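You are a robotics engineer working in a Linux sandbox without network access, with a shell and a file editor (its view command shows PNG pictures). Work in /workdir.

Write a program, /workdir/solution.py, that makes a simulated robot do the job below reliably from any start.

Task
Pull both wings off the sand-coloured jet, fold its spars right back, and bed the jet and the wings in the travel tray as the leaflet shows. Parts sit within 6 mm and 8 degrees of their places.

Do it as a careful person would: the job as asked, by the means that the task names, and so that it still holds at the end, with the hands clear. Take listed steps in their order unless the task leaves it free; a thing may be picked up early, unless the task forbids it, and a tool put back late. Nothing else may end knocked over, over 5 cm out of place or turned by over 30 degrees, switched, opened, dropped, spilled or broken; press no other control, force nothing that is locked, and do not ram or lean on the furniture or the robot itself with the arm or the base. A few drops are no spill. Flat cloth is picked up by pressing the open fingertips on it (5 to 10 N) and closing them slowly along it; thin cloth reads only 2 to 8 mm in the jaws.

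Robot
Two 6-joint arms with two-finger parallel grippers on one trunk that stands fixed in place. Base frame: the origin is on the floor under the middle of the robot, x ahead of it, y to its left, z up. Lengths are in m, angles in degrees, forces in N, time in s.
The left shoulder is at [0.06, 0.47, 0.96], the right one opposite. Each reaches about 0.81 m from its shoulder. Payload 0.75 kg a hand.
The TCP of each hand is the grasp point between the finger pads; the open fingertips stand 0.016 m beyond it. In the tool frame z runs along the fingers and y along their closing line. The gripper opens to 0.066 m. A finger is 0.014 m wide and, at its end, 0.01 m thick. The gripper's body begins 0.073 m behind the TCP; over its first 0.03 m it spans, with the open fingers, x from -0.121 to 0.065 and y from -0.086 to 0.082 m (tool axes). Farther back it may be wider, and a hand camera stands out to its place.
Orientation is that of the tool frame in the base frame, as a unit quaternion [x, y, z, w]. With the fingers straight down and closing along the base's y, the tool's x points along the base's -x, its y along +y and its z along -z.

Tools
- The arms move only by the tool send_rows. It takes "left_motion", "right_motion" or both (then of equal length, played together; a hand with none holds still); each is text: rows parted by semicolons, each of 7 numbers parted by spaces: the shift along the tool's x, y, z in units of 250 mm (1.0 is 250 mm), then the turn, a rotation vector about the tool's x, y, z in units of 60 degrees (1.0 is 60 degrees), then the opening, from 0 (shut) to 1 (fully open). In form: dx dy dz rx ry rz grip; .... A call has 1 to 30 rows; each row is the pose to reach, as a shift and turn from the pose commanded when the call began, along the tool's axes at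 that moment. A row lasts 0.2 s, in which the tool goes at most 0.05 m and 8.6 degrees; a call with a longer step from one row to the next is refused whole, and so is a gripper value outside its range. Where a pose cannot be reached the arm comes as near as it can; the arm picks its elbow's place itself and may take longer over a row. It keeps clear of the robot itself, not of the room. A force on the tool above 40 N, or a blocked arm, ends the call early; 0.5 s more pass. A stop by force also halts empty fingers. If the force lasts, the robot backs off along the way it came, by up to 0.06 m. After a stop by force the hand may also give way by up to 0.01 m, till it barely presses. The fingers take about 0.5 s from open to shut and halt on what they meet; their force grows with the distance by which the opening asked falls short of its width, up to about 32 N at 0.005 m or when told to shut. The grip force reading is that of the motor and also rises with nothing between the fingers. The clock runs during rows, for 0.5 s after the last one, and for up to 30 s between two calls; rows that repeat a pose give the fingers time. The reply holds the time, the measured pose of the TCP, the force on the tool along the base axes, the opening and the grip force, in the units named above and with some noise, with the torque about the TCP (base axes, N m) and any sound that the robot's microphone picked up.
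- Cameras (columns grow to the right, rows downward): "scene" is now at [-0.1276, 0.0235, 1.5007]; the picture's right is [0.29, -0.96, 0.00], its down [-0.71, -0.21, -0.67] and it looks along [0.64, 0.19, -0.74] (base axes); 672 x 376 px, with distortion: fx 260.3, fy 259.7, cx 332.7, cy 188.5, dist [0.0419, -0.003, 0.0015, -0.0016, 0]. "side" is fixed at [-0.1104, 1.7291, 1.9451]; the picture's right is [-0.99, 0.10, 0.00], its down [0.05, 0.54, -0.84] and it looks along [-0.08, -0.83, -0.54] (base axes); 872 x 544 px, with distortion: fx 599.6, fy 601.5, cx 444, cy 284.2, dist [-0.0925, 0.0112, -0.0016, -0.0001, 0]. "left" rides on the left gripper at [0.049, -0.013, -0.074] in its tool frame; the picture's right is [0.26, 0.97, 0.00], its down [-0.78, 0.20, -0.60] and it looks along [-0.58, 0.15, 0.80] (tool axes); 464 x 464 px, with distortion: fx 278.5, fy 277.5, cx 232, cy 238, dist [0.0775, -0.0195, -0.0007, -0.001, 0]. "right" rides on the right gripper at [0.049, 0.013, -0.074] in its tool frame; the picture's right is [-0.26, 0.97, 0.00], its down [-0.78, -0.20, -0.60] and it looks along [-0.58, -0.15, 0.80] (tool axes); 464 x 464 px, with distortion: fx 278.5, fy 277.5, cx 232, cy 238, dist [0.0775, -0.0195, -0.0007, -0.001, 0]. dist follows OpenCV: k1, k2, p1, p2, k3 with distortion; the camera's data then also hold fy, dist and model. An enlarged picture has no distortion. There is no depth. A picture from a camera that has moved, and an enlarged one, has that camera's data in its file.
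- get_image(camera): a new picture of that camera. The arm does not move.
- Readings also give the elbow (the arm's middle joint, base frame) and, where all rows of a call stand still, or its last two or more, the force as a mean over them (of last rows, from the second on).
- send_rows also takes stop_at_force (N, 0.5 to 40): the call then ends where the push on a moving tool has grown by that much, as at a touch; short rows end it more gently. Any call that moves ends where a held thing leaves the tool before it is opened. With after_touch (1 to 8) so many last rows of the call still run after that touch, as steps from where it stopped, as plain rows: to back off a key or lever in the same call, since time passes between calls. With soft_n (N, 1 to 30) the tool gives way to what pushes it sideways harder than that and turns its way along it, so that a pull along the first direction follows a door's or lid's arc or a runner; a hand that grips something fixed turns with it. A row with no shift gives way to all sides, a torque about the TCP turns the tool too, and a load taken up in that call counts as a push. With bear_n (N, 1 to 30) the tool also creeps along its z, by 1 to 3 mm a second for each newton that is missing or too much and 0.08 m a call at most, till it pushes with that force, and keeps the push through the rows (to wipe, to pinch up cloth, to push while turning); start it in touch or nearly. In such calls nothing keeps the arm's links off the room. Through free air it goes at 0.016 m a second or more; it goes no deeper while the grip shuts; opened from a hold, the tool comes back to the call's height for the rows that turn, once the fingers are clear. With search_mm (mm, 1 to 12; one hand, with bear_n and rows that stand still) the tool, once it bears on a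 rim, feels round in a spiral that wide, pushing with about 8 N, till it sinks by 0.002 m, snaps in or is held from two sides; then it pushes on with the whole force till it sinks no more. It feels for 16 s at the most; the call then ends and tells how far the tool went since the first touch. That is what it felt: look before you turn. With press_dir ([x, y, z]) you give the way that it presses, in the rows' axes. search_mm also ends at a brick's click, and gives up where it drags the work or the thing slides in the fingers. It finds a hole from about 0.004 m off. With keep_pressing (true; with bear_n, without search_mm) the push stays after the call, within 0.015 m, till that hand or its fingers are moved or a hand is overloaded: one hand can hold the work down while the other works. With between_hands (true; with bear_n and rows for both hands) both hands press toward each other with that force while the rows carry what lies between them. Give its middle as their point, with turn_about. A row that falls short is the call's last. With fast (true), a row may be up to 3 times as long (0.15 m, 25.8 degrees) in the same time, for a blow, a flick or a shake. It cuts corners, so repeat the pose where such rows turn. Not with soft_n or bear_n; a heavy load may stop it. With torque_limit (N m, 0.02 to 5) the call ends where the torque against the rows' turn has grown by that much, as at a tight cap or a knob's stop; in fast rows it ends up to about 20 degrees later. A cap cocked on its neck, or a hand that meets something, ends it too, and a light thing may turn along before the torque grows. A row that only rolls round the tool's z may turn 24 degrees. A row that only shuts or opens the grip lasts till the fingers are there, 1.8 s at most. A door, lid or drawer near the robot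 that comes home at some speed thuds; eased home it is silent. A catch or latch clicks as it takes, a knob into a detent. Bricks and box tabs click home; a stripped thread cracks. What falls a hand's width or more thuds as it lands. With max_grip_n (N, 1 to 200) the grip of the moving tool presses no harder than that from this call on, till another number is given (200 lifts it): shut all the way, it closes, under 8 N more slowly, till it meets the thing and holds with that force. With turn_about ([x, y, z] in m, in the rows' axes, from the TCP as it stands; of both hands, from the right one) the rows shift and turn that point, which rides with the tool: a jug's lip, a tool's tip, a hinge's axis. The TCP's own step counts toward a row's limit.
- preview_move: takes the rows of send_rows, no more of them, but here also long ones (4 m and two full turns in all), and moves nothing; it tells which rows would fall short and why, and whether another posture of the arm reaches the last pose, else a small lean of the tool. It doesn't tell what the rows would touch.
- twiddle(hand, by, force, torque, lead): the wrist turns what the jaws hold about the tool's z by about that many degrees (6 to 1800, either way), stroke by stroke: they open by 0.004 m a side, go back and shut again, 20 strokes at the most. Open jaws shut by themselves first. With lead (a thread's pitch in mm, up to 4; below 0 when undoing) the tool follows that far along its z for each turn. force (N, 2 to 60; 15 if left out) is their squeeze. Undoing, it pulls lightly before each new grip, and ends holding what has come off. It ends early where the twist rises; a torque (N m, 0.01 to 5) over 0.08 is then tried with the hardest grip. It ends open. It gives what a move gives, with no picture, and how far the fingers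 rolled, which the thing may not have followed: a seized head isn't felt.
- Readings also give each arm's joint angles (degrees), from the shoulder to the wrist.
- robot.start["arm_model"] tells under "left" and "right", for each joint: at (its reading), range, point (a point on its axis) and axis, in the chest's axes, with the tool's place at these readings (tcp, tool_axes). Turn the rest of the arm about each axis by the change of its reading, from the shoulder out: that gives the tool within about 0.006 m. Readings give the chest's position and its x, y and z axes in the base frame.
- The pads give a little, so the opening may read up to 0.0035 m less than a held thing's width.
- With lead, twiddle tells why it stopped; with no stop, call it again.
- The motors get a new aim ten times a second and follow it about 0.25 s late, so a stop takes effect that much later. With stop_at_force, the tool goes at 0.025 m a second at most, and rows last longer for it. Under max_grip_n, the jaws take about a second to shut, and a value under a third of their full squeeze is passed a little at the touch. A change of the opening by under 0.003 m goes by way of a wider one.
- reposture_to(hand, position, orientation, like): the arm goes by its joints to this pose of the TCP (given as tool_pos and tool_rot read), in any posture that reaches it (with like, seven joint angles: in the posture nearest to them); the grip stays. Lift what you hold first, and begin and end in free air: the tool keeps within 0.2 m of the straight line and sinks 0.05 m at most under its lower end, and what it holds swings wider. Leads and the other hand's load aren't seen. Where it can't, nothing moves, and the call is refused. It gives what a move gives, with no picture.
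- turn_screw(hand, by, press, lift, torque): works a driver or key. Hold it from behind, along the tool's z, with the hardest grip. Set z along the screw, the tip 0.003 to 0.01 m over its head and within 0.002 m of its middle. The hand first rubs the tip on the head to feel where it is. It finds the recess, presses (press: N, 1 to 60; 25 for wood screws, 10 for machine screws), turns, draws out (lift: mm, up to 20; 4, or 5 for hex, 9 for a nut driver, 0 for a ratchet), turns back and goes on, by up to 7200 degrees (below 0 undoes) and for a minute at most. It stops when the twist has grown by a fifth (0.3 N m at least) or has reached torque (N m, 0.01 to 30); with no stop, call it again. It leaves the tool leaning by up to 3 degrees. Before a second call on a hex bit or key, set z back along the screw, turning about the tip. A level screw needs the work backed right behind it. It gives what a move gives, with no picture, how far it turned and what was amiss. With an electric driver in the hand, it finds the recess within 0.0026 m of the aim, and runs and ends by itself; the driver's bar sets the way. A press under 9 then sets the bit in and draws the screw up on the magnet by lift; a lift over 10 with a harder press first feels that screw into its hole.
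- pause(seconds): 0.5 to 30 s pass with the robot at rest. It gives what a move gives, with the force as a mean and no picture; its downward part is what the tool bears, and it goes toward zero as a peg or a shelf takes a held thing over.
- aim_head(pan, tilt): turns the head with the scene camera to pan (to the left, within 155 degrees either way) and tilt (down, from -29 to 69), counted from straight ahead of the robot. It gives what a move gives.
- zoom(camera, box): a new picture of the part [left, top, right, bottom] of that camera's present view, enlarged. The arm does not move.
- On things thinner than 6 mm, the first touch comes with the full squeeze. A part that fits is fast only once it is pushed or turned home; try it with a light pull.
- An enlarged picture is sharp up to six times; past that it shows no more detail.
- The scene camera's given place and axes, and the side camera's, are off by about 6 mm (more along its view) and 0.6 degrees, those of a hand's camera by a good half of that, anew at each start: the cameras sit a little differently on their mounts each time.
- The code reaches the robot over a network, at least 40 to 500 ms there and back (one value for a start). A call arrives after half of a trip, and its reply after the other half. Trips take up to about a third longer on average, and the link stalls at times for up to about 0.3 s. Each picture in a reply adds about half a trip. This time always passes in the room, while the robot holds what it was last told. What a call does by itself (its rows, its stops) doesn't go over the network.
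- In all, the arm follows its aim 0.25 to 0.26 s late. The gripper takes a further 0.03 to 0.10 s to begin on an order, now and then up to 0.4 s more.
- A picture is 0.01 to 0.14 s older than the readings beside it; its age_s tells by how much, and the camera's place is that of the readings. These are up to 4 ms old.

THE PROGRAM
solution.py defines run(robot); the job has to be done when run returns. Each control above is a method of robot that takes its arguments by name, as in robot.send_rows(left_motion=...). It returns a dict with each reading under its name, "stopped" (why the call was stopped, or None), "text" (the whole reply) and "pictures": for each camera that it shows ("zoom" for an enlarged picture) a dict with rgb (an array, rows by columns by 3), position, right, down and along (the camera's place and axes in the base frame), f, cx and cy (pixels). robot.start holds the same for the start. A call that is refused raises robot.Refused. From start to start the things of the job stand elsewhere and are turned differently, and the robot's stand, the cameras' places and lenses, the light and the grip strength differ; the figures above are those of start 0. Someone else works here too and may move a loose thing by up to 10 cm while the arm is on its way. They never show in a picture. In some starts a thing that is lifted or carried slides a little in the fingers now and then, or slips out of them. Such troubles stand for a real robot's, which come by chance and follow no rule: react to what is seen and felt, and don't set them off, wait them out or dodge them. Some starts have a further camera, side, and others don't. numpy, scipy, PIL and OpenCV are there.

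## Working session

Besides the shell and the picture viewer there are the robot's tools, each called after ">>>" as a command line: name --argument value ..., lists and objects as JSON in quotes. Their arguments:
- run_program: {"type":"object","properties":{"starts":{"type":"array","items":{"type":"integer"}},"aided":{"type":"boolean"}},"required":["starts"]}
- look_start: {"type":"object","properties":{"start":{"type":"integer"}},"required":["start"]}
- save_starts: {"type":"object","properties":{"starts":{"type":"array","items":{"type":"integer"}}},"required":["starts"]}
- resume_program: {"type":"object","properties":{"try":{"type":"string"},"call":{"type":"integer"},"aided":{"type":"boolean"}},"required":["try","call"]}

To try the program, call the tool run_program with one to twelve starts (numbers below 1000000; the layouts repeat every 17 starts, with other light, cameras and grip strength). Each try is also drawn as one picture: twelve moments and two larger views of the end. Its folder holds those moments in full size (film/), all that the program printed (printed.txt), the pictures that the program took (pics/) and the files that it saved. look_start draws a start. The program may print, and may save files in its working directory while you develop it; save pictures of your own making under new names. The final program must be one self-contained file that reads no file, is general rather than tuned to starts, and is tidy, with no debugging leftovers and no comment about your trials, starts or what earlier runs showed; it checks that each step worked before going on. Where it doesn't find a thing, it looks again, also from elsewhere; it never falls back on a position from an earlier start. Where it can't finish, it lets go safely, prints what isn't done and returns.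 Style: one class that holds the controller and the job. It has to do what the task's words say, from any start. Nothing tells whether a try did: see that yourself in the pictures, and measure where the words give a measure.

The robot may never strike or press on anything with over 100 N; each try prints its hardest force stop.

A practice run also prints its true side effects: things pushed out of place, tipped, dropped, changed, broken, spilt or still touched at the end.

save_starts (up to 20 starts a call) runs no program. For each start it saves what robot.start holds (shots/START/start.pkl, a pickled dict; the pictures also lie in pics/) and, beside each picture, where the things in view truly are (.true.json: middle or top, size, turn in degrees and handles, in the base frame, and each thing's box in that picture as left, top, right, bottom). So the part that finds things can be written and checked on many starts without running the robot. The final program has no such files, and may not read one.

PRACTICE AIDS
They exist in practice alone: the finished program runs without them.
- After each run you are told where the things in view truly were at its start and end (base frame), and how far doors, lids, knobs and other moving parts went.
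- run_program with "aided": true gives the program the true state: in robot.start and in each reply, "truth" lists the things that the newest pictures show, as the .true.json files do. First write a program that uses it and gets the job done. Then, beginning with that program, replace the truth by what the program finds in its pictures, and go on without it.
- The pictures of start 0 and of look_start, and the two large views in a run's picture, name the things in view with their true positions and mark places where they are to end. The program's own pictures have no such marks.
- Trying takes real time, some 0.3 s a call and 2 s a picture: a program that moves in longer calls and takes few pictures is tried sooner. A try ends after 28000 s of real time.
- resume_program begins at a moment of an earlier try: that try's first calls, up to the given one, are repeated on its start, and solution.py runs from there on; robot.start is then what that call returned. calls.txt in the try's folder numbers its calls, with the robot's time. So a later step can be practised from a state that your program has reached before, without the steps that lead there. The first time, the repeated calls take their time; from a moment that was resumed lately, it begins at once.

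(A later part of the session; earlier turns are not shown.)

```bash
cd /workdir; cat src/20_vision.py src/30_grips.py
```

```text
# ---------------------------------------------------------------- pictures

def read_view(picture):
    """A picture with its lens and its camera's reported pose."""
    left, _, right = np.linalg.svd(np.array([picture[key] for key in ("right", "down", "along")]).T)
    return Record(rgb=picture["rgb"].astype(np.float32), screens=[],
                  size=np.array(picture["rgb"].shape[1::-1]),
                  pose=frame(left @ right, 1000 * np.array(picture["position"])),
                  focus=np.array([picture["f"], picture.get("fy", picture["f"])]),
                  middle=np.array([picture["cx"], picture["cy"]]),
                  bend=np.array(picture.get("dist", [0.0] * 5), float))


def colour_gains(view):
    """The gains that give the mat its own colour, or None where too little of it shows."""
    points = plan_points((0, 210), (160, 210), 0, 8).reshape(-1, 3)
    colours = sample(cv2.blur(view.rgb, (3, 3)), project(view, points[shown(view, points)]))
    colours = colours[colours.min(1) > 45]
    if len(colours) < 300:
        return None
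    blueness = colours[:, 2] / colours[:, 0]
    return MAT_COLOUR / np.median(colours[blueness > np.percentile(blueness, 95) - 0.2], axis=0)


def develop(view, gains):
    """Work out the channels in which edges and colours are looked for."""
    rgb = view.rgb * np.float32(gains)
    red, green, blue = cv2.split(rgb)
    soft = cv2.GaussianBlur(green, (0, 0), 1.0)
    floor, roof = (cv2.morphologyEx(soft, kind, np.ones((9, 9)))
                   for kind in (cv2.MORPH_OPEN, cv2.MORPH_CLOSE))
    view.yellow = cv2.GaussianBlur((green - blue) / (green + blue + 20), (0, 0), 1.5)
    mat = cv2.dilate(cv2.morphologyEx(view.yellow, cv2.MORPH_OPEN, np.ones((5, 5))),
                     np.ones((5, 5))) < -0.038
    view.glare = np.clip((cv2.blur(view.rgb[..., 1], (3, 3)) - 235) / 15, 0, 1)
    view.line = np.minimum(1.5 * (soft - floor) / (floor + 15), 0.8) * mat
    view.seam = np.minimum(0.8 * (roof - soft) / (roof + 15), 0.15) * (view.yellow > 0.03)
    view.light, view.dark, view.floor = green / 150, -np.log(rgb.mean(2) + 8) / 2, floor
    view.warm = np.maximum(((red + green) / 2 - blue) / 70, 1.7 * view.glare - 1)


def coloured(view, face, tray, screens):
    """How much each pixel in front of none of the screens looks like the sand-coloured top
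    (face 1) or the grey underside. Against the dark mat, washed-out colour counts as well."""
    mat = (1 - unscreened(view, [(np.eye(4), MAT_SPACE)])) * unscreened(view, [(tray, TRAY_SPACE)])
    if face > 0:
        likeness = np.minimum((view.yellow - 0.058 + 0.028 * mat) / 0.02, (view.floor - 42) / 15)
        likeness = np.clip(likeness, view.glare * (1 + mat / 2) - 1, 1)
    else:
        likeness = np.minimum((0.008 - view.yellow) / 0.012, (view.floor - 125) / 25)
        likeness = np.clip(likeness, -1, 1) * (1 - view.glare) + view.glare * mat / 2
    return likeness * unscreened(view, [*screens, (np.eye(4), LEAFLET_SPACE)])


def project(view, points):
    local = place(inverse(view.pose), points)
    x, y = np.moveaxis(local[..., :2] / np.maximum(local[..., 2:], 1.0), -1, 0)
    k1, k2, p1, p2, _ = view.bend
    r2 = np.minimum(x * x + y * y, 2.2)
    grow = 1 + k1 * r2 + k2 * r2 * r2
    return np.stack([x * grow + 2 * p1 * x * y + p2 * (r2 + 2 * x * x),
                     y * grow + 2 * p2 * x * y + p1 * (r2 + 2 * y * y)], -1) * view.focus + view.middle


def rays(view, pixels):
    flat = (np.reshape(pixels, (-1, 1, 2)) - view.middle) / view.focus
    flat = cv2.undistortPoints(flat, np.eye(3), view.bend)[:, 0]
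    return unit(np.c_[flat, np.ones(len(flat))] @ view.pose[:3, :3].T)


def sample(image, pixels):
    flat = pixels.reshape(-1, 2).astype(np.float32)
    padded = np.pad(flat, ((0, 1000 - len(flat) % 1000), (0, 0))).reshape(-1, 1000, 2)
    values = cv2.remap(image, padded, None, cv2.INTER_LINEAR)
    return values.reshape(-1, *image.shape[2:])[:len(flat)].reshape(pixels.shape[:-1] + image.shape[2:])


def plan_points(middle, half, height, cell):
    """A square raster of points at one height; its columns run along x and its rows along y."""
    xs, ys = (np.arange(-reach, reach + 1e-6, cell) + centre for centre, reach in zip(middle, half))
    return np.stack([*np.meshgrid(xs, ys), np.full((len(ys), len(xs)), float(height))], -1)


def shown(view, points, screens=(), margin=1.5):
    """Which points are in the picture and behind none of the screens, given as (pose, solids)."""
    pixels = project(view, points)
    seen = ((pixels > 3) & (pixels < view.size - 4)).all(1)
    seen &= (points - view.pose[:3, 3]) @ view.pose[:3, 2] > 20
    for pose, solids in [*view.screens, *screens]:
        into = inverse(pose)
        seen[seen] = ~hidden(solids, place(into, points[seen]), place(into, view.pose[:3, 3]), margin)
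    return seen


def visible(view, groups, pose, screens=(), margin=1.5, backdrops=(), within=np.inf):
    """The samples of a model at this pose that the view shows, in the model's frame. An
    outline does not show against the backdrops, which are as light as the model."""
    result, eye = [], view.pose[:3, 3]
    for group, there in zip(groups, moved(pose, groups)):
        keep = ((eye - there.points) * there.facing).sum(1) >= 0
        keep &= np.linalg.norm(eye - there.points, axis=1) < within
        if keep.any():
            keep[keep] = shown(view, there.points[keep], screens, margin)
        if backdrops and group.channel != "seam":
            keep[keep] = shown(view, 2 * there.points[keep] - eye, backdrops, margin)
        if keep.any():
            result.append(Record(channel=group.channel, **{
                key: vars(group)[key][keep] for key in ("points", "tangents", "inward", "facing")}))
    return result


def unscreened(view, screens):
    """The picture's mask: one where none of the screens shows, and zero elsewhere."""
    mask = np.ones(view.size[::-1], np.float32)
    for pose, solids in [*view.screens, *screens]:
        for each in solids:
            points = place(pose, each.skin[::len(each.skin) // 300 + 1])
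            points = np.vstack([points, place(pose, each.corners)])
            points = points[(points - view.pose[:3, 3]) @ view.pose[:3, 2] > 15]
            if len(points) > 2:
                cv2.fillConvexPoly(mask, cv2.convexHull(project(view, points).astype(np.int32)), 0)
    return cv2.erode(mask, np.ones((7, 7)))


def match(view, group, reach):
    """Look across each edge sample, up to reach (mm), for its edge in the picture. Gives the
    planes through the camera in which the edges lie, their strengths and the mm in a pixel."""
    pixels = project(view, group.points)
    along = unit(project(view, group.points + group.tangents) - pixels)
    across = along[:, ::-1] * (-1, 1)
    sideways = ((project(view, group.points + group.inward) - pixels) * across).sum(1)
    across *= np.where(sideways < 0, -1, 1)[:, None]
    grain = (group.points - view.pose[:3, 3]) @ view.pose[:3, 2] / view.focus[0]
    limit = np.maximum(reach / grain, 2.0)
    if group.channel == "line":
        limit = np.minimum(limit, 9 * np.abs(sideways))
    steps = np.arange(-np.ceil(limit.max()) - 2, np.ceil(limit.max()) + 2.1, 0.5)
    line = pixels[:, None] + across[:, None] * steps[:, None]
    profile = sum(sample(vars(view)[group.channel], line + along[:, None] * k) for k in (-1.5, 0, 1.5))
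    if group.channel in ("line", "seam"):
        answer = gaussian_filter1d(profile, 1, axis=1) * (np.abs(sideways) > 0.4)[:, None]
    else:
        answer = gaussian_filter1d(profile, 2, axis=1, order=1) * 3
    peaks = (answer >= np.roll(answer, 1, 1)) & (answer > np.roll(answer, -1, 1))
    nearness = 1 - 0.5 * (steps / limit[:, None]) ** 2
    worth = np.minimum(answer, 0.6 + 0.2 * answer) * peaks * nearness * (nearness > 0.5)
    best = np.clip(worth.argmax(1), 1, len(steps) - 2)
    before, peak, after = (answer[np.arange(len(best)), best + k] for k in (-1, 0, 1))
    offset = steps[best] + np.clip(0.25 * (after - before) / (2 * peak - before - after + 1e-9), -1, 1)
    found = pixels + across * offset[:, None]
    planes = unit(np.cross(rays(view, found), rays(view, found + along)))
    return planes, np.clip((peak - 0.1) / 0.2, 0, 1) * (worth.max(1) > 0), grain


def align(pose, sightings, prior, spread, reaches):
    """Fit a model's pose to its visible edges in some views, given as (view, samples) pairs.
    Gives the pose, what the pictures tell of it (an information matrix) and each sample's fit."""
    belief = np.linalg.inv(spread)
    told, support = np.zeros((6, 6)), np.zeros(0)
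    for reach in reaches:
        found = [(own.points, np.broadcast_to(view.pose[:3, 3], own.points.shape),
                  *match(view, there, reach))
                 for view, groups in sightings for own, there in zip(groups, moved(pose, groups))]
        if not found:
            break
        points, eyes, planes, strength, grain = (np.concatenate(column) for column in zip(*found))
        noise = np.hypot(0.5, 0.6 * grain)
        for _ in range(4):
            there = place(pose, points)
            miss = ((there - eyes) * planes).sum(1)
            slopes = np.c_[planes, np.radians(np.cross(there - pose[:3, 3], planes))]
            weight = strength / (1 + (miss / np.maximum(reach / 3, noise)) ** 2) ** 2
            weight = weight / noise ** 2 * min(0.5, 40 / (strength.sum() + 1))
            told = (slopes * weight[:, None]).T @ slopes
            pull = slopes.T @ (weight * miss) + belief @ gap(prior, pose)
            pose = nudge(pose, -np.linalg.solve(told + belief, pull))
        support = strength * np.exp(-0.5 * (miss / (1.5 * noise)) ** 2)
    return Record(pose=pose, told=told, support=support,
                  score=support.mean() if len(support) else 0.0)


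def grid_turn(view):
    """The turn of a camera (a rotation vector) that makes the lines on the mat square."""
    ends = cv2.createLineSegmentDetector().detect(view.rgb[..., 1].astype(np.uint8))[0]
    ends = np.zeros((0, 2, 2)) if ends is None else ends.reshape(-1, 2, 2).astype(float)
    length = np.linalg.norm(ends[:, 0] - ends[:, 1], axis=1)
    keep = (length > 12) & (sample(view.yellow, ends.mean(1)) < -0.025) if len(ends) else []
    if np.sum(keep) < 15:
        return None
    planes = unit(np.cross(rays(view, ends[keep, 0]), rays(view, ends[keep, 1])))
    length = length[keep]
    trials = Rotation.from_rotvec(list(product(np.arange(-10, 10.1), repeat=3)), degrees=True)
    miss = np.abs(trials.as_matrix()[:, :2] @ planes.T).min(1)
    best = trials[int((np.exp(-0.5 * (miss / 0.015) ** 2) @ length).argmax())]
    for _ in range(8):
        turned = best.apply(planes)
        axes = np.eye(3)[np.abs(turned[:, :2]).argmin(1)]
        miss, slopes = (turned * axes).sum(1), np.cross(turned, axes)
        weighted = slopes.T * length * np.exp(-0.5 * (miss / 0.01) ** 2)
        best = Rotation.from_rotvec(-np.linalg.solve(weighted @ slopes + 0.1 * np.eye(3),
                                                     weighted @ miss)) * best
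    return best.as_rotvec(degrees=True)


def paint(shapes, angle, half, cell, ground=0.0):
    """A plan of some outlines, each given with its value, turned by an angle about the origin."""
    plan = np.full((2 * int(half[1] / cell) + 1, 2 * int(half[0] / cell) + 1), ground, np.float32)
    for outline, value in shapes:
        corners = place(turn("z", angle), outline)[:, :2] / cell + np.array(plan.shape[::-1]) // 2
        cv2.fillPoly(plan, [np.round(corners * 16).astype(np.int32)], value, shift=4)
    return plan


def search(evidence, shapes, height, count, angles=range(0, 360, 6)):
    """Level poses at one height where some outlines best cover the evidence in some views,
    given as (view, picture) pairs. Gives (score, pose) pairs, the best first."""
    middle, half, cell = np.array([-20, 20]), np.array([420, 600]), 4
    points = plan_points(middle, half, height, cell)
    plan = sum(sample(picture, project(view, points)) for view, picture in evidence)
    reach = max(np.linalg.norm(np.array(outline)[:, :2], axis=1).max() for outline, _ in shapes) + cell
    found = []
    for angle in angles:
        pattern = paint(shapes, angle, (reach, reach), cell)
        _, score, _, corner = cv2.minMaxLoc(cv2.matchTemplate(plan, pattern, cv2.TM_CCORR))
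        spot = middle - half + cell * (np.array(corner) + len(pattern) // 2)
        found.append((score, shift(*spot, height) @ turn("z", angle)))
    return distinct(found, count, (15, 13))


def distinct(found, count, spacing):
    """The best few of some (score, pose) pairs that lie a distance or an angle apart."""
    best = []
    for score, pose in sorted(found, key=lambda pair: -pair[0]):
        if len(best) < count and all((apart(pose, other) > spacing).any() for _, other in best):
            best.append((score, pose))
    return best


def find_board(view):
    """Fit the board in a wide view whose camera is given in the robot's base frame. It is darker
    and bluer than the table; of the places where that holds, the one whose edges fit best wins."""
    middle, half, cell = np.array([520, 0]), np.array([420, 720]), 6
    evidence = np.clip(view.warm, -0.4, 0.4) - np.clip(view.dark - np.percentile(view.dark, 40), -0.1, 0.3)
    found = []
    for height in range(640, 861, 10):
        plan = sample(np.float32(evidence), project(view, plan_points(middle, half, height, cell)))
        for angle in range(-12, 13, 3):
            pattern = paint(BOARD_PLAN, angle, MAT + 30, cell, 0.3)
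            scores = cv2.matchTemplate(plan, pattern, cv2.TM_CCOEFF_NORMED)
            for _ in range(2):
                _, score, _, corner = cv2.minMaxLoc(scores)
                cv2.circle(scores, corner, 15, 0, -1)
                spot = middle - half + cell * (np.array(corner) + np.array(pattern.shape[::-1]) // 2)
                found.append((score, shift(*spot, height) @ turn("z", angle)))
    marks = MAT_EDGES + moved(TRAY_ON_MAT, TRAY_EDGES)
    return max((align(pose, [(view, visible(view, marks, pose))], pose, np.diag([900.0] * 3 + [1, 1, 9]),
                      (30, 20, 14, 9, 6)) for _, pose in distinct(found, 8, (45, 20))),
               key=lambda fit: fit.support.sum())



# ---------------------------------------------------------------- grips and resting places

STATIONS, PITCHES = (-30, -20, -8, 5, 22), (-42, -30, -15, 0, 10, 18, 25, 33, 40, 47)
JET_AT_HAND, WING_AT_HAND = (-20, 250), (-60, 120)
LOOKOUTS = np.array([(0.0, 150, 0), (0, -200, 0), (-60, 370, 0), (-130, 0, 0)])


def wing_grips(side, face, room, stations, pitches=PITCHES):
    """Grips across a wing's chord, coming at its top (face 1) or its underside, with some room
    beyond its edges. The fingertips are at a station along its span, and the hand is pitched to its
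    root. As the wing tapers, it is the fingers' corners on the root's side that must pass its edges."""
    span, chord = (handed(side) @ turn("z", -WING_SWEEP))[:3, :2].T
    grips = []
    for station, pitch, way, deep in product(stations, pitches, (-1, 1), {False, room > 12}):
        sine, cosine = np.sin(np.radians(pitch)), np.cos(np.radians(pitch))
        raised = 10 * max(0, -sine)
        bite = min(room, 4.5 + 4.5 * deep + raised)
        tips = place(handed(side), (station, -8.5 - 0.21 * station, face * (5 * abs(sine) - bite)))
        width = 41.7 - 0.33 * station
        if bite - raised > 1.5:
            grips.append(Record(key=(side, station, pitch, way), width=width, force=20.0,
                                pose=tool_at(tips, sine * span - face * cosine * UP, way * chord),
                                opening=min(FULL_OPENING, width + 18),
                                cost=(pitch / 40) ** 2 + ((station + 8) / 35) ** 2 + (not deep)))
    return grips


def changed(grip, **changes):
    return Record(**{**vars(grip), **changes})


def fin_grips():
    """Grips low on the jet's fins. They bear its weight best with the hand pitched to the tail."""
    grips = []
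    for side, way, (pitch, y, z, cost) in product(SIDES, (-1, 1), (
            (-20, -158, -2, 2.5), (0, -148, -4, 1.5), (20, -142, -3, 0.8), (35, -137, -2, 0),
            (45, -136, -1, 0.1))):
        fin = handed(side) @ FIN
        along = fin[:3, :3] @ -slanted(-90, pitch)
        grips.append(Record(key=(0, side, pitch, way), width=2.2, force=200.0, opening=26.0,
                            pose=tool_at(place(fin, (0, y, z)), along, way * side * fin[:3, 0]),
                            cost=cost + (way < 0)))
    return grips


def spots_on_mat(feet, height):
    """Level poses all over the mat at which some feet stand on it."""
    poses = np.array([shift(x, y, height) @ turn("z", angle) for x, y, angle in
                      product(range(-160, 141, 20), range(0, 401, 20), range(0, 360, 15))])
    return poses[(np.abs(spread_over(poses, feet)[..., :2]) < MAT - 8).all((1, 2))]


def spread_over(poses, points):
    """The points of a thing at each of many poses."""
    return np.asarray(points, float) @ poses[:, :3, :3].transpose(0, 2, 1) + poses[:, None, :3, 3]


def way_in(tool):
    return [tool @ shift(z=-back) for back in (0, 12, 30)]


def fingertips(pose, opening):
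    return place(pose, rectangle((-5, 5), (-opening / 2 - 7, opening / 2 + 7), FINGERTIP))


def corners_of(thing):
    return np.vstack([each.corners for each in thing.solids])


def cheapest_chain(cost, final):
    """The cheapest chain of (option, spot) pairs, picking and putting by turns, from spot 0 to a
    spot with a final cost. The cost of each option at each spot is given; each leg adds its own."""
    values = [final]
    for _ in range(3):
        onward = (cost + values[-1]).min(1, keepdims=True)
        values.append(np.minimum(final, (cost + onward).min(0) + 2.5))
    chain, spot = [], 0
    while np.isfinite(values[-1][spot]) and values.pop()[spot] < final[spot]:
        option = int((cost[:, spot] + (cost + values[-1]).min(1)).argmin())
        chain.append((option, spot))
        spot = int((cost[option] + values[-1]).argmin())
        chain.append((option, spot))
    return chain
```

```bash
cd /workdir; cat src/40_robot.py src/50_look.py
```

```text
class Trouble(Exception):
    """A step did not work out."""


class NoWay(Trouble):
    """A step cannot be done as things stand."""


class JetPacker:
    """Controls both arms and does the job."""

    def __init__(self, robot):
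        self.robot = robot
        self.reply = robot.start
        self.base = np.eye(4)
        self.head = np.eye(4)
        self.gains = {}
        self.wide = None
        self.tray = None
        self.jet = None
        self.wings = {}
        self.spars = {side: 0.0 for side in SIDES}
        self.tight, self.searches = {}, 0
        self.failures, self.folds, self.tries = Counter(), Counter(), Counter()
        self.left, self.right = self.arms = self.new_arm("left", 1), self.new_arm("right", -1)

    # ------------------------------------------------------------ where the arms are

    def new_arm(self, name, side):
        arm = Record(name=name, side=side, shoulder=shift(60, side * 470, 960), errors=np.zeros(21),
                     doubt=np.diag(ARM_SPREAD ** 2.0), looked_from=None, load=None,
                     grip=None, hold=None, goal=None, opening=FULL_OPENING, parked=False,
                     trim=np.zeros((2, 6)))
        arm.aim = self.reading(arm)
        arm.mount = inverse(arm.aim) @ self.shoot(name).pose
        arm.camera = arm.mount
        return arm

    def reading(self, arm):
        return frame(Rotation.from_quat(self.reply[arm.name + "_tool_rot"]).as_matrix(),
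                     1000 * np.array(self.reply[arm.name + "_tool_pos"]))

    def width(self, arm):
        return 1000 * self.reply[arm.name + "_width"]

    def force(self, arm):
        return np.array(self.reply[arm.name + "_ft_force"])

    def joints(self, arm):
        """The joint readings, refined by the tool's position, which is read more finely."""
        joints = np.delete(self.reply[arm.name + "_joint angles"], 2)
        joints[[0, 3, 5]] *= -arm.side
        spots = np.array([(arm.shoulder @ forward(joints + change))[:3, 3] for change in np.eye(7, 6, -1)])
        return joints + np.linalg.pinv((spots[1:] - spots[0]).T) @ (self.reading(arm)[:3, 3] - spots[0])

    def true_pose(self, arm, joints, errors=None):
        errors = arm.errors if errors is None else errors
        return (nudge(self.base @ arm.shoulder, errors[:6])
                @ forward(joints + errors[6:12] + errors[15:]) @ shift(*errors[12:15]))

    def tool(self, arm):
        return self.true_pose(arm, self.joints(arm))

    def joints_for(self, arm, pose):
        """The joint readings at which the tool truly has this pose."""
        foot = nudge(self.base @ arm.shoulder, arm.errors[:6])
        return (backward(inverse(foot) @ pose @ shift(*-arm.errors[12:15]))
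                - arm.errors[6:12] - arm.errors[15:])

    def reaches(self, arm, pose):
        joints = self.joints_for(arm, pose)
        return bool((joints > JOINT_LOW).all() and (joints < JOINT_HIGH).all())

    def learn(self, arm, slopes, step, noise):
        """A Kalman update of the arm's errors."""
        gain = arm.doubt @ slopes.T @ np.linalg.inv(slopes @ arm.doubt @ slopes.T + noise)
        arm.errors = arm.errors + gain @ step
        arm.doubt = arm.doubt - gain @ slopes @ arm.doubt
        arm.doubt = (arm.doubt + arm.doubt.T) / 2

    # ------------------------------------------------------------ moving

    def play(self, arm, aims, **options):
        """Send the arm through commanded poses. Tells why, if it did not get to the end."""
        steps = []
        for last, aim in zip([arm.aim] + aims, aims):
            count = int(max(apart(last, aim) / (49, 8.4))) + 1
            steps += [nudge(last, gap(last, aim) * (k + 1) / count) for k in range(count)]
        for first in range(0, len(steps), 30):
            rows = []
            for aim in steps[first:first + 30]:
                step = gap(np.eye(4), inverse(arm.aim) @ aim) / np.repeat([250, 60], 3)
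                rows.append(" ".join(f"{value:.5f}" for value in (*step, arm.opening / FULL_OPENING)))
            self.reply = self.robot.send_rows(**{arm.name + "_motion": "; ".join(rows)}, **options)
            arm.aim = aim
            halt = self.reply["stopped"] or ("out of reach" in self.reply["text"] and "out of reach")
            if halt:
                for each in self.arms if self.reply["stopped"] else [arm]:
                    each.aim, each.goal = self.reading(each), self.tool(each)
                    if f"({each.name} hand): the held thing left" in halt:
                        each.load = None
                return halt
        return None

    def move(self, arm, *poses, pace=25.0, **options):
        """Go along straight lines through poses; pace is the longest row. The command of a turning
        joint leads by its friction, and that of a resting joint only by its sag, or it would creep."""
        def command(joints, sense):
            lag = JOINT_LAG + arm.trim
            lag[:, 1] *= np.hypot(*(forward(joints) @ shift(z=-100))[:2, 3]) / 500
            return arm.shoulder @ forward(joints + lag.mean(0) + sense * (lag[1] - lag[0]) / 2)

        aims, last, before, sense = [], arm.goal, self.joints(arm), np.zeros(6)
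        for goal in poses:
            count = int(max(apart(last, goal) / (pace, min(6.0, 0.3 * pace + 1)))) + 1
            for part in np.arange(1, count + 1) / count:
                joints = self.joints_for(arm, nudge(last, part * gap(last, goal)))
                turning = np.abs(joints - before) > JOINT_CLOSE
                sense = np.where(turning, np.sign(joints - before), sense)
                before = np.where(turning, joints, before)
                aims.append(command(joints, sense))
            last = goal
        arm.goal = last
        halt = self.play(arm, aims + aims[-1:] * 3 + [command(joints, 0)], **options)
        if halt:
            raise Trouble(f"the {arm.name} arm halted: {halt}")
        return sense

    def settle(self, arm, pose, within=1.0, tries=6, pace=10.0):
        """Go to a pose and trim the command until the tool is there. Gives the distance left."""
        for _ in range(tries):
            sense = self.move(arm, pose, pace=pace)
            miss = self.joints_for(arm, pose) - self.joints(arm)
            arm.trim = np.clip(arm.trim + 0.7 * miss * [sense < 0, sense > 0], -1.5, 1.5)
            distance, angle = apart(self.tool(arm), pose)
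            if distance < within and angle < 0.6 * within + 0.2:
                break
        return distance

    def set_jaws(self, arm, opening, **options):
        arm.opening = float(np.clip(opening, 0, FULL_OPENING))
        if self.play(arm, [arm.aim] * 2, **options):
            self.play(arm, [arm.aim] * 2, **options)
        return self.width(arm)

    def wait(self, seconds):
        self.reply = self.robot.pause(seconds=seconds)

    def route(self, arm, goal, height):
        """Tool poses that lead up to a height, across with the joints turning evenly, and down."""
        first, last = (np.clip(self.joints_for(arm, shift(z=max(0.0, height - pose[2, 3])) @ pose),
                               JOINT_LOW, JOINT_HIGH) for pose in (self.tool(arm), goal))
        start, end = self.true_pose(arm, first), self.true_pose(arm, last)
        count = int(max(np.abs(last - first).max() / 5.5, apart(start, end)[0] / 35)) + 2
        poses = []
        for part in np.linspace(0, 1, count):
            pose = self.true_pose(arm, first + part * (last - first))
            pose[2, 3] = max(pose[2, 3], start[2, 3] + part * (end[2, 3] - start[2, 3]))
            poses.append(pose)
        return poses + [goal]

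    def travel(self, arm, goal, height=150.0, pace=45.0):
        arm.trim, arm.goal, arm.parked = arm.trim / 2, self.tool(arm), False
        self.move(arm, *self.route(arm, goal, height), pace=pace)
        if apart(self.tool(arm), goal)[0] > 14:
            raise Trouble(f"the {arm.name} arm did not get where it was sent")

    def park(self, arm):
        """Take the arm out of the other arm's and the scene camera's way."""
        if not arm.parked:
            for _ in range(2):
                with suppress(Trouble):
                    self.travel(arm, self.base @ parking(arm.side), height=200)
                    break
            self.reset(arm)

    def begin(self, arm):
        self.play(arm, [shift(z=max(0.0, 1040 - arm.aim[2, 3])) @ arm.aim])
        self.reset(arm)

    def reset(self, arm):
        """Go to the parking pose by an absolute move, after which the arm's command is known."""
        arm.aim, arm.parked, arm.grip = parking(arm.side), True, None
        self.reply = self.robot.reposture_to(
            hand=arm.name, position=list(arm.aim[:3, 3] / 1000),
            orientation=list(Rotation.from_matrix(arm.aim[:3, :3]).as_quat()))
        if self.reply["stopped"]:
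            arm.aim = self.reading(arm)

    # ------------------------------------------------------------ looking

    def shoot(self, camera, box=None):
        if box is None:
            return read_view(self.robot.get_image(camera=camera)["pictures"][camera])
        return read_view(self.robot.zoom(camera=camera, box=[float(v) for v in box])["pictures"]["zoom"])

    def balance(self, camera, view):
        gains = self.gains.get(camera)
        gains = colour_gains(view) if gains is None else gains
        self.gains[camera] = gains
        develop(view, np.ones(3) if gains is None else gains)

    def screens(self, *without):
        """The things on the board, as (pose, solids) pairs."""
        things = [thing for thing in (self.tray, self.jet, *self.wings.values())
                  if thing is not None and not any(thing is other for other in without)]
        return [(thing.pose, thing.solids) for thing in things]

    def grid_screens(self):
        return self.screens(self.tray) + [(self.tray.pose, TRAY_SPACE)]

    def register(self, view, spread, lost):
        """Fit a hand's view to the board; the fit's step corrects the tool's pose. Where the view
        may be lost by a square of the grid, it is first fitted to what does not repeat."""
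        pivot = shift(*view.tool[:3, 3])

        def sighted(lines, things):
            groups = visible(view, lines, np.eye(4), self.grid_screens(), within=2.3 * view.pose[2, 3])
            for thing in things:
                if thing is None or any(thing is arm.load for arm in self.arms):
                    continue
                groups += moved(thing.pose, visible(view, thing.edges, thing.pose, self.screens(), 0.5))
            return [(view, moved(inverse(pivot), groups))]

        start = pivot
        if lost:
            marks, reach = sighted(MAT_EDGES, (self.tray, self.jet)), np.linalg.cholesky(spread[:3, :3])
            fits = [align(shift(*reach @ step) @ pivot, marks, pivot, spread, (12, 8, 5, 3))
                    for step in product(range(-3, 4), range(-3, 4), (-1.3, 0, 1.3))
                    if np.linalg.norm(step) < 3.4]
            start = max(fits, key=lambda fit: fit.score).pose
        fit = align(start, sighted(GRID + MAT_EDGES, [self.tray]), pivot, spread, (5, 3, 2))
        fit.step = gap(pivot, pivot @ inverse(fit.pose) @ pivot)
        fit.good = fit.score > 0.4 and fit.support.sum() > 25
        if lost:
            check = align(fit.pose, marks, fit.pose, 1e-6 * np.eye(6), [3])
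            fit.good &= check.score > 0.5 and check.support.sum() > 40
        return fit

    def find_workplace(self):
        """Find the board with the scene camera, and register that camera to it."""
        for pan, tilt in ((0, 48), (0, 40), (15, 50), (-15, 50)):
            self.reply = self.robot.aim_head(pan=pan, tilt=tilt)
            self.wide = self.shoot("scene")
            develop(self.wide, np.ones(3))
            rough = find_board(self.wide)
            if rough.score < 0.3:
                continue
            self.base = self.head = inverse(rough.pose)
            self.tray = new_tray(TRAY_ON_MAT)
            for spans, groups, reaches in (([(-428, 428)], MAT_EDGES, (30, 20, 14, 9, 6, 4)),
                                           ([(-10, 428), (-428, -10)], GRID + MAT_EDGES, (5, 3, 2, 2))):
                views = [self.scene_view(rectangle((-168, 168), span, 0)) for span in spans]
                sightings = [(view, visible(view, groups, np.eye(4), self.grid_screens()))
                             for view in views]
                fit = align(np.eye(4), sightings, np.eye(4), np.diag([400.0] * 3 + [2, 2, 9]), reaches)
                self.head = inverse(fit.pose) @ self.head
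            if fit.score > 0.3:
                eye = self.wide.pose[:3, 3]
                level = turn("z", heading(self.head))
                self.base = shift(*place(self.head, eye) - place(level, eye)) @ level
                return fit
        raise Trouble("the board with the tray is not to be seen")

    def scene_view(self, points):
        """An enlarged picture from the scene camera that takes in these points."""
        pixels = project(self.wide, place(inverse(self.head), points))
        size = self.wide.size
        half = size / 2 * np.clip((np.ptp(pixels, axis=0) / size).max() * 1.05, 1 / 6, 1)
        middle = np.clip((pixels.min(0) + pixels.max(0)) / 2, half, size - half)
        view = self.shoot("scene", np.r_[middle - half, middle + half])
        view.pose = self.head @ view.pose
        self.balance("scene", view)
        for arm in (self.left, self.right):
            view.screens.append((self.tool(arm), hand_solids(arm.side, round(self.width(arm)))))
        return view

    def find_fingers(self, arm):
        """Measure where the hand's camera sits, from the outline of the open fingers."""
        view = self.shoot(arm.name)
        develop(view, np.ones(3))
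        view.pose = np.eye(4)
        outline = moved(inverse(arm.mount), finger_edges(self.width(arm)))
        spread = np.diag([3.0, 3, 3, 0.3, 0.3, 0.3]) ** 2
        fits = [align(shift(x, y), [(view, outline)], np.eye(4), spread, (2.5, 1.5, 0.8))
                for x, y in product((-6, -3, 0, 3, 6), repeat=2)]
        best = max(fits, key=lambda fit: fit.score)
        if best.score > 0.6:
            arm.camera = arm.mount @ inverse(best.pose)
        return best

    def hand_view(self, arm):
        """A picture from a hand's camera, registered to the board. It also calibrates the arm."""
        view = self.shoot(arm.name)
        joints = backward(inverse(arm.shoulder) @ view.pose @ inverse(arm.mount))
        if arm.looked_from is not None:
            stays = np.r_[np.ones(15), np.exp(-np.abs(joints - arm.looked_from).sum() / 60 - 0.05)
                          * np.ones(6)]
            arm.errors = arm.errors * stays
            arm.doubt = arm.doubt * np.outer(stays, stays) + np.diag((1 - stays ** 2) * ARM_SPREAD ** 2)
        arm.looked_from = joints

        def refresh():
            view.tool = self.true_pose(arm, joints)
            view.pose = view.tool @ arm.camera
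            if arm.load is not None:
                arm.load.pose = view.tool @ arm.hold
            view.screens = [(view.tool, hand_solids(arm.side, round(self.width(arm)))[:2])]
            slopes = np.array([gap(view.tool, self.true_pose(arm, joints, arm.errors + 0.01 * change))
                               for change in np.eye(21)]).T / 0.01
            return slopes, slopes @ arm.doubt @ slopes.T

        slopes, spread = refresh()
        self.balance(arm.name, view)
        before = arm.errors, arm.doubt
        if np.trace(spread[3:, 3:]) > 1.5 ** 2:
            spin = grid_turn(view)
            if spin is not None:
                self.learn(arm, slopes[3:], spin, 0.16 * np.eye(3))
                slopes, spread = refresh()
        view.fit = self.register(view, spread, lost=np.trace(spread[:3, :3]) > 6 ** 2)
        view.sure = view.fit.good
        if view.sure:
            noise = np.linalg.inv(view.fit.told + 1e-4 * np.eye(6))
            self.learn(arm, slopes, (spread + noise) @ np.linalg.solve(spread, view.fit.step), noise)
        else:
            arm.errors, arm.doubt = before
        refresh()
        return view

    def look_around(self, arm, point, bearings=(-55, 55, 0)):
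        """Views of a point by a hand's camera from several sides, with the wrist turned each time."""
        views = []
        for bearing in bearings:
            poses, costs = [], []
            for angle, spin in product((15, 30, 45, 55), range(0, 360, 30)):
                sight = -slanted(self.bearing(arm, point) + bearing * min(1, 30 / angle), angle)
                aimed = tool_at(point - 150 * sight, sight, slanted(spin, 90)) @ turn("y", 20)
                poses.append(shift(*point - 230 * sight - place(aimed, arm.camera[:3, 3])) @ aimed)
                twist = self.joints_for(arm, poses[-1])[5]
                costs.append(self.strain(arm, poses[-1]) + abs(angle - 30) / 20
                             + abs(twist - 1.4 * bearing) / 60 + max(0, 130 - poses[-1][2, 3]) / 10)
            if np.isfinite(min(costs)):
                arm.opening = FULL_OPENING
                self.travel(arm, poses[np.argmin(costs)], height=140)
                views.append(self.hand_view(arm))
        return [view for view in views if view.sure]

    def calibrate(self, arm, point):
        """Look at the board until the arm's errors are known. Gives the views."""
        self.find_fingers(arm)
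        for shifted in ((0, 0, 0), (-60, 0, 0), (-40, -200 * arm.side, 0)):
            views = self.look_around(arm, point + shifted)
            if len(views) > 1:
                return views
            arm.errors, arm.doubt = np.zeros(21), np.diag(ARM_SPREAD ** 2.0)
        raise Trouble(f"the {arm.name} hand's camera does not make out the board")
```

```bash
cd /workdir; cat src/60_find.py
```

```text
    # ------------------------------------------------------------ finding the things

    def fit(self, thing, views, spread, reaches, start=None):
        """Fit a thing to some views. It strays from where it is believed to be by the spread."""
        others, backdrops = self.screens(thing), self.screens(thing, self.tray)
        fit = Record(pose=thing.pose if start is None else start)
        for stage in (reaches[:-1], reaches[-1:]):
            own = [] if "wing" in thing.name else [(fit.pose, thing.solids)]
            sightings = [(view, visible(view, thing.edges, fit.pose, others + own, 0.5, backdrops))
                         for view in views]
            fit = align(fit.pose, sightings, thing.pose, np.diag(np.square(spread)), stage)
        fit.worth = (fit.support - 0.3).sum()
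        return fit

    def find_tray(self, views):
        """Measure the tray where it was, and else look for it all over the board."""
        spread, reaches = (60, 60, 0.1, 0.05, 0.05, 20), (6, 4, 3, 2)
        best = self.fit(self.tray, views, spread, reaches)
        if best.score < 0.5:
            evidence = [(view, np.clip(view.warm, -0.4, 0.4) * unscreened(view, [])) for view in views]
            for _, pose in search(evidence, TRAY_PLAN, TRAY_RIM - 8, 3, range(-45, 46, 3)):
                fit = self.fit(self.tray, views, spread, reaches, shift(z=-pose[2, 3]) @ pose)
                best = max(best, fit, key=lambda fit: fit.worth)
        self.tray.pose = best.pose

    def find_jet(self, views):
        """Measure the jet where it was, and else look for it all over the board."""
        def fits(pose, reaches=(9, 6, 3, 2)):
            level = shift(z=self.ground(pose[:3, 3]) - pose[2, 3]) @ levelled(pose)
            standing = self.fit(new_jet(level, self.spars), views, (15, 15, 2, 1.5, 1.5, 8), reaches)
            tipped = self.fit(new_jet(standing.pose, self.spars), views, (15, 15, 12, 8, 8, 8), (9, 6, 3, 2))
            tipped.worth *= 0.85
            return [standing, tipped]

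        last, self.jet = self.jet, None
        options = fits(last.pose) if last else []
        if not options or options[0].score < 0.6:
            evidence = [(view, np.clip(2 * coloured(view, 1, self.tray.pose, []), -0.25, 1))
                        for view in views]
            for _, pose in search(evidence, JET_PLAN, 52, 4, range(0, 360, 4)):
                options += fits(pose) + fits(pose, (20, 14, 9, 6, 3, 2))
        best = max(options, key=lambda fit: fit.worth)
        if best.score > 0.3 and best.support.sum() > 40:
            self.jet = new_jet(best.pose, self.spars)
            self.jet.score = best.score

    def measure_spars(self, views):
        jet = self.jet
        screens = self.screens(jet) + [(jet.pose, JET_SOLIDS)]

        def worth(side, angle):
            outline = moved(spar_frame(side, angle), SPAR_EDGES)
            sightings = [(view, visible(view, outline, jet.pose, screens, 0)) for view in views]
            return (align(jet.pose, sightings, jet.pose, 1e-6 * np.eye(6), [2.5]).support - 0.25).sum()

        for side in SIDES:
            angle = max(np.arange(0, SPAR_FOLD + 1, 3), key=partial(worth, side))
            angle = max(angle + np.arange(-2, 2.1, 0.5), key=partial(worth, side))
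            if worth(side, angle) > 4:
                self.spars[side] = angle
        jet.solids = new_jet(jet.pose, self.spars).solids

    def find_wings(self, views, known):
        """Measure the wings where they were, and else look for them all over the board, either way
        up, the plainer one first."""
        for _ in SIDES:
            tray, others = self.tray.pose, self.screens(self.tray)
            evidence = {face: [(view, coloured(view, face, tray, others + [(tray, mask)])) for view in views]
                        for face, mask in ((1, TRAY_WALLS), (-1, TRAY_WALLS + TRAY_PRINTS))}
            missing = sorted(SIDES.keys() - self.wings.keys())
            options = [self.weigh_wing(side, pose, True, views, evidence)
                       for side in missing for pose in self.wing_places(side, known)]
            plain = any(wing.score > 0.58 and wing.worth > 1.2 for wing in options)
            guesses = [(wing.side, wing.pose, False) for wing in known if wing.side in missing]
            guesses += [] if plain else self.wing_guesses(missing, evidence)
            options += [self.weigh_wing(*guess, views, evidence) for guess in guesses]
            best = max(options, key=lambda wing: wing.worth)
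            for _ in range(2):
                if not best.level and best.score < 0.72:
                    best = max([best] + [self.weigh_wing(best.side, nudge(best.pose, step), False, views, evidence)
                                         for step in JOLTS], key=lambda wing: wing.worth)
            if best.worth > 0.25 and best.score > 0.2:
                self.wings[best.side] = best

    def wing_places(self, side, known):
        """Where a wing may well lie level: in its bed, on its spar, or on the mat where it was."""
        poses = [self.tray.pose @ WING_BEDS[side]]
        if self.jet is not None:
            poses.append(self.jet.pose @ spar_frame(side, self.spars[side]) @ WING_ON_SPAR @ handed(side))
        for pose in (wing.pose for wing in known if wing.side == side):
            if lean(pose) < 4 and abs(pose[2, 3] - WING_ON_MAT) < 5:
                flip = turn("x", 0 if pose[2, 2] > 0 else 180)
                poses.append(shift(z=WING_ON_MAT - pose[2, 3]) @ levelled(pose) @ flip)
        return poses

    def wing_guesses(self, sides, evidence):
        """Rough poses of wings, and whether they would lie level there."""
        found = []
        for side, (face, height) in product(sides, ((1, WING_ON_MAT), (-1, WING_ON_MAT),
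                                                    (1, 25), (-1, 25), (1, 48), (-1, 48))):
            flip = turn("x", 90 - 90 * face)
            outline = place(flip @ handed(side), [(x, y, 0) for x, y in WING])
            shapes = [(outline * (1.12, 1.25, 1), -0.5), (outline, 1)]
            found += [(score, side, pose @ flip) for score, pose in search(evidence[face], shapes, height, 4)]
        guesses, top = [], max(score for score, *_ in found)
        for score, side, pose in found:
            if score > 0.5 * top and self.misfit(new_wing(side, pose)) < 22:
                guesses.append((side, pose, False))
                if pose[2, 3] == WING_ON_MAT:
                    guesses += [(side, shift(z=height) @ pose, True)
                                for height in {0.0, float(self.ground(pose[:3, 3]))}]
        return guesses

    def weigh_wing(self, side, pose, level, views, evidence):
        """A wing fitted from a guess, with what speaks for it: its colour, its edges and seams,
        and that it rests on something."""
        wing = new_wing(side, pose)
        fit = self.fit(wing, views, (10, 10, 0.5, 0.4, 0.4, 8) if level else (12, 12, 12, 10, 10, 10),
                       (8, 5, 3, 2))
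        wing.pose, wing.level, wing.score = fit.pose, level, fit.score
        face = place(wing.pose @ handed(side), WING_FACE)
        cover = sum(sample(picture, project(view, face)).mean()
                    for view, picture in evidence[1 if wing.pose[2, 2] > 0 else -1])
        wing.worth = ((cover + min(fit.worth / 60, 8 * cover)) * (1.1 if level else 1)
                      / (1 + (max(0, self.misfit(wing) - 4) / 8) ** 2))
        return wing

    def misfit(self, wing):
        """How far a wing floats clear of all things, or is sunk in them."""
        skin = skin_of(wing.pose, wing.solids)[::4]
        height = (skin[:, 2] - self.ground(skin)).min()
        room = min(clearance(pose, solids, skin) for pose, solids in self.screens(wing))
        return max(min(room, height), -height, -room - 4)

    def ground(self, points):
        """The height of what lies under points: the tray's floor, the mat, the table or nothing."""
        in_tray = (np.abs(place(inverse(self.tray.pose), points)[..., :2]) < TRAY).all(-1)
        on_mat = (np.abs(points[..., :2]) < MAT).all(-1)
        return np.select([in_tray, on_mat, points[..., 0] > TABLE_EDGE], [TRAY_FLOOR, 0.0, TABLE], -700.0)

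    def follow(self, arm, thing, with_scene=False, doubt=3.0):
        """Look at a thing with a hand's camera and correct its pose, and the hold on it."""
        if thing is arm.load and self.width(arm) < 0.4 * arm.grip.width:
            arm.load = None
            raise Trouble(f"the {thing.name} slipped out of the fingers")
        views, with_scene = [self.hand_view(arm)], with_scene or thing is arm.load is self.jet
        if with_scene:
            views.append(self.scene_view(place(thing.pose, corners_of(thing))))
        resting = thing is not arm.load and lean(thing.pose) < 1.5 and doubt <= 3
        spread = doubt * np.array([1, 1, 0.3, 0.3, 0.3, 1] if resting else [1] * 6)
        fit = self.fit(thing, views, spread, (2.5 * doubt, 4, 2.5, 1.5))
        if fit.score < 0.7:
            pivot = views[0].tool if thing is arm.load else thing.pose
            for step in JOLTS:
                start = pivot @ nudge(np.eye(4), step) @ inverse(pivot) @ thing.pose
                other = self.fit(thing, views, 3 * spread, (8, 5, 4, 2.5, 1.5), start)
                fit = other if other.worth > 1.15 * fit.worth + 2 else fit
        if fit.score < 0.42 or fit.support.sum() < 12:
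            if not with_scene:
                return self.follow(arm, thing, True, doubt)
            raise Trouble(f"the {thing.name} is not where it should be")
        thing.pose = fit.pose
        if thing is arm.load:
            arm.hold = inverse(views[0].tool) @ fit.pose
        return fit

    def follow_jet(self, arm, seat):
        """Look at the jet while the held wing is pulled from its seat on it. The jet may have slid
        along, or swung about a wheel. Gives the share of the wing's way that the seat went too."""
        jet, before = self.jet, self.jet.pose
        views = [self.hand_view(arm), self.scene_view(place(before, corners_of(jet)))]
        way = arm.load.pose[:3, 3] - place(before, seat)
        starts = [shift(*part * way) @ before for part in np.linspace(0, 1, 5)]
        for wheel, part in product(place(before, WHEELS), (0.5, 1)):
            lever = (place(before, seat) - wheel) * (1, 1, 0)
            swing = np.degrees(np.cross(lever, part * way) / max(lever @ lever, 60.0 ** 2))
            starts.append(nudge(shift(*wheel), np.r_[0, 0, 0, swing]) @ shift(*-wheel) @ before)
        jet.pose = max((self.fit(jet, views, (30, 30, 5, 4, 4, 10), (9, 6, 3, 2), start) for start in starts),
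                       key=lambda fit: fit.worth).pose
        return (place(jet.pose, seat) - place(before, seat)) @ way / (way @ way)

    def follow_tray(self):
        """Look whether the tray was moved. Gives by how much."""
        before = self.tray.pose
        self.find_tray([self.scene_view(rectangle((-200, 230), (-440, 20), 20))])
        if (apart(before, self.tray.pose) < (3, 1)).all():
            self.tray.pose = before
        return self.tray.pose @ inverse(before)

    def overview(self):
        """Park the arms and take enlarged pictures of both halves of the board."""
        for arm in self.arms:
            self.park(arm)
        views = [self.scene_view(rectangle((-200, 230), span, 20)) for span in ((-30, 470), (-440, 20))]
        self.follow_board(views)
        return views

    def follow_board(self, views):
        """The board lies loose. Where it has slid, the working frame goes with it."""
        def fit(start, groups, reaches):
            sightings = [(view, visible(view, groups, start, self.grid_screens())) for view in views]
            return align(start, sightings, np.eye(4), np.diag([400, 400, 1e-3, 1e-4, 1e-4, 9]), reaches)

        here, there = (fit(start, GRID + MAT_EDGES, (3, 2, 2))
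                       for start in (np.eye(4), fit(np.eye(4), MAT_EDGES, (20, 14, 9, 6, 4)).pose))
        best = there if there.score > 1.1 * here.score else here
        if best.score > 0.4 and (apart(np.eye(4), best.pose) > (1, 0.2)).any():
            back = inverse(best.pose)
            self.head, self.base = back @ self.head, back @ self.base
            for view in views:
                view.pose = back @ view.pose

    def start_up(self):
        for arm in self.arms:
            self.begin(arm)
        self.find_workplace()
        self.find_things(self.overview())
        self.calibrate(self.right, self.tray.pose[:3, 3] + (-20, 60, 0))
        self.park(self.right)
        return self.calibrate(self.left, np.array([0.0, 230, 0]))

    def find_things(self, views, earlier=()):
        known, self.wings = [*self.wings.values(), *earlier], {}
        self.find_tray(views)
        self.find_jet(views)
        if self.jet is not None:
            self.measure_spars(views)
        self.find_wings(views, known)

    def survey(self, views=()):
        """Find all things anew. The scene camera cannot tell how high a wing lies, so a hand's
        camera looks too unless the wing lies level where it was believed to be. For a missing
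        thing it looks somewhere else each time."""
        last, views = self.wings, self.overview() + list(views)
        self.find_things(views)
        points = [wing.pose[:3, 3] for side, wing in self.wings.items() if not wing.level or wing.score < 0.5
                  or side not in last or (apart(last[side].pose, wing.pose) > (8, 4)).any()]
        points += [last[side].pose[:3, 3] for side in last.keys() - self.wings.keys()]
        if self.jet is not None and (len(self.wings) < 2 or lean(self.jet.pose) > 6
                                     or self.jet.score < 0.5):
            points.append(self.jet.pose[:3, 3])
        if self.jet is None or len(self.wings) < 2:
            points.append(LOOKOUTS[self.searches % len(LOOKOUTS)])
        views = views[:2]
        for point in points:
            arm = self.left if place(inverse(self.base), point)[1] > 0 else self.right
            self.clear_the_way(arm)
            views += self.look_around(arm, point, (-55, 55))
        if points:
            self.find_things(views, last.values())
        self.searches = self.searches + 1 if self.jet is None or len(self.wings) < 2 else 0
```

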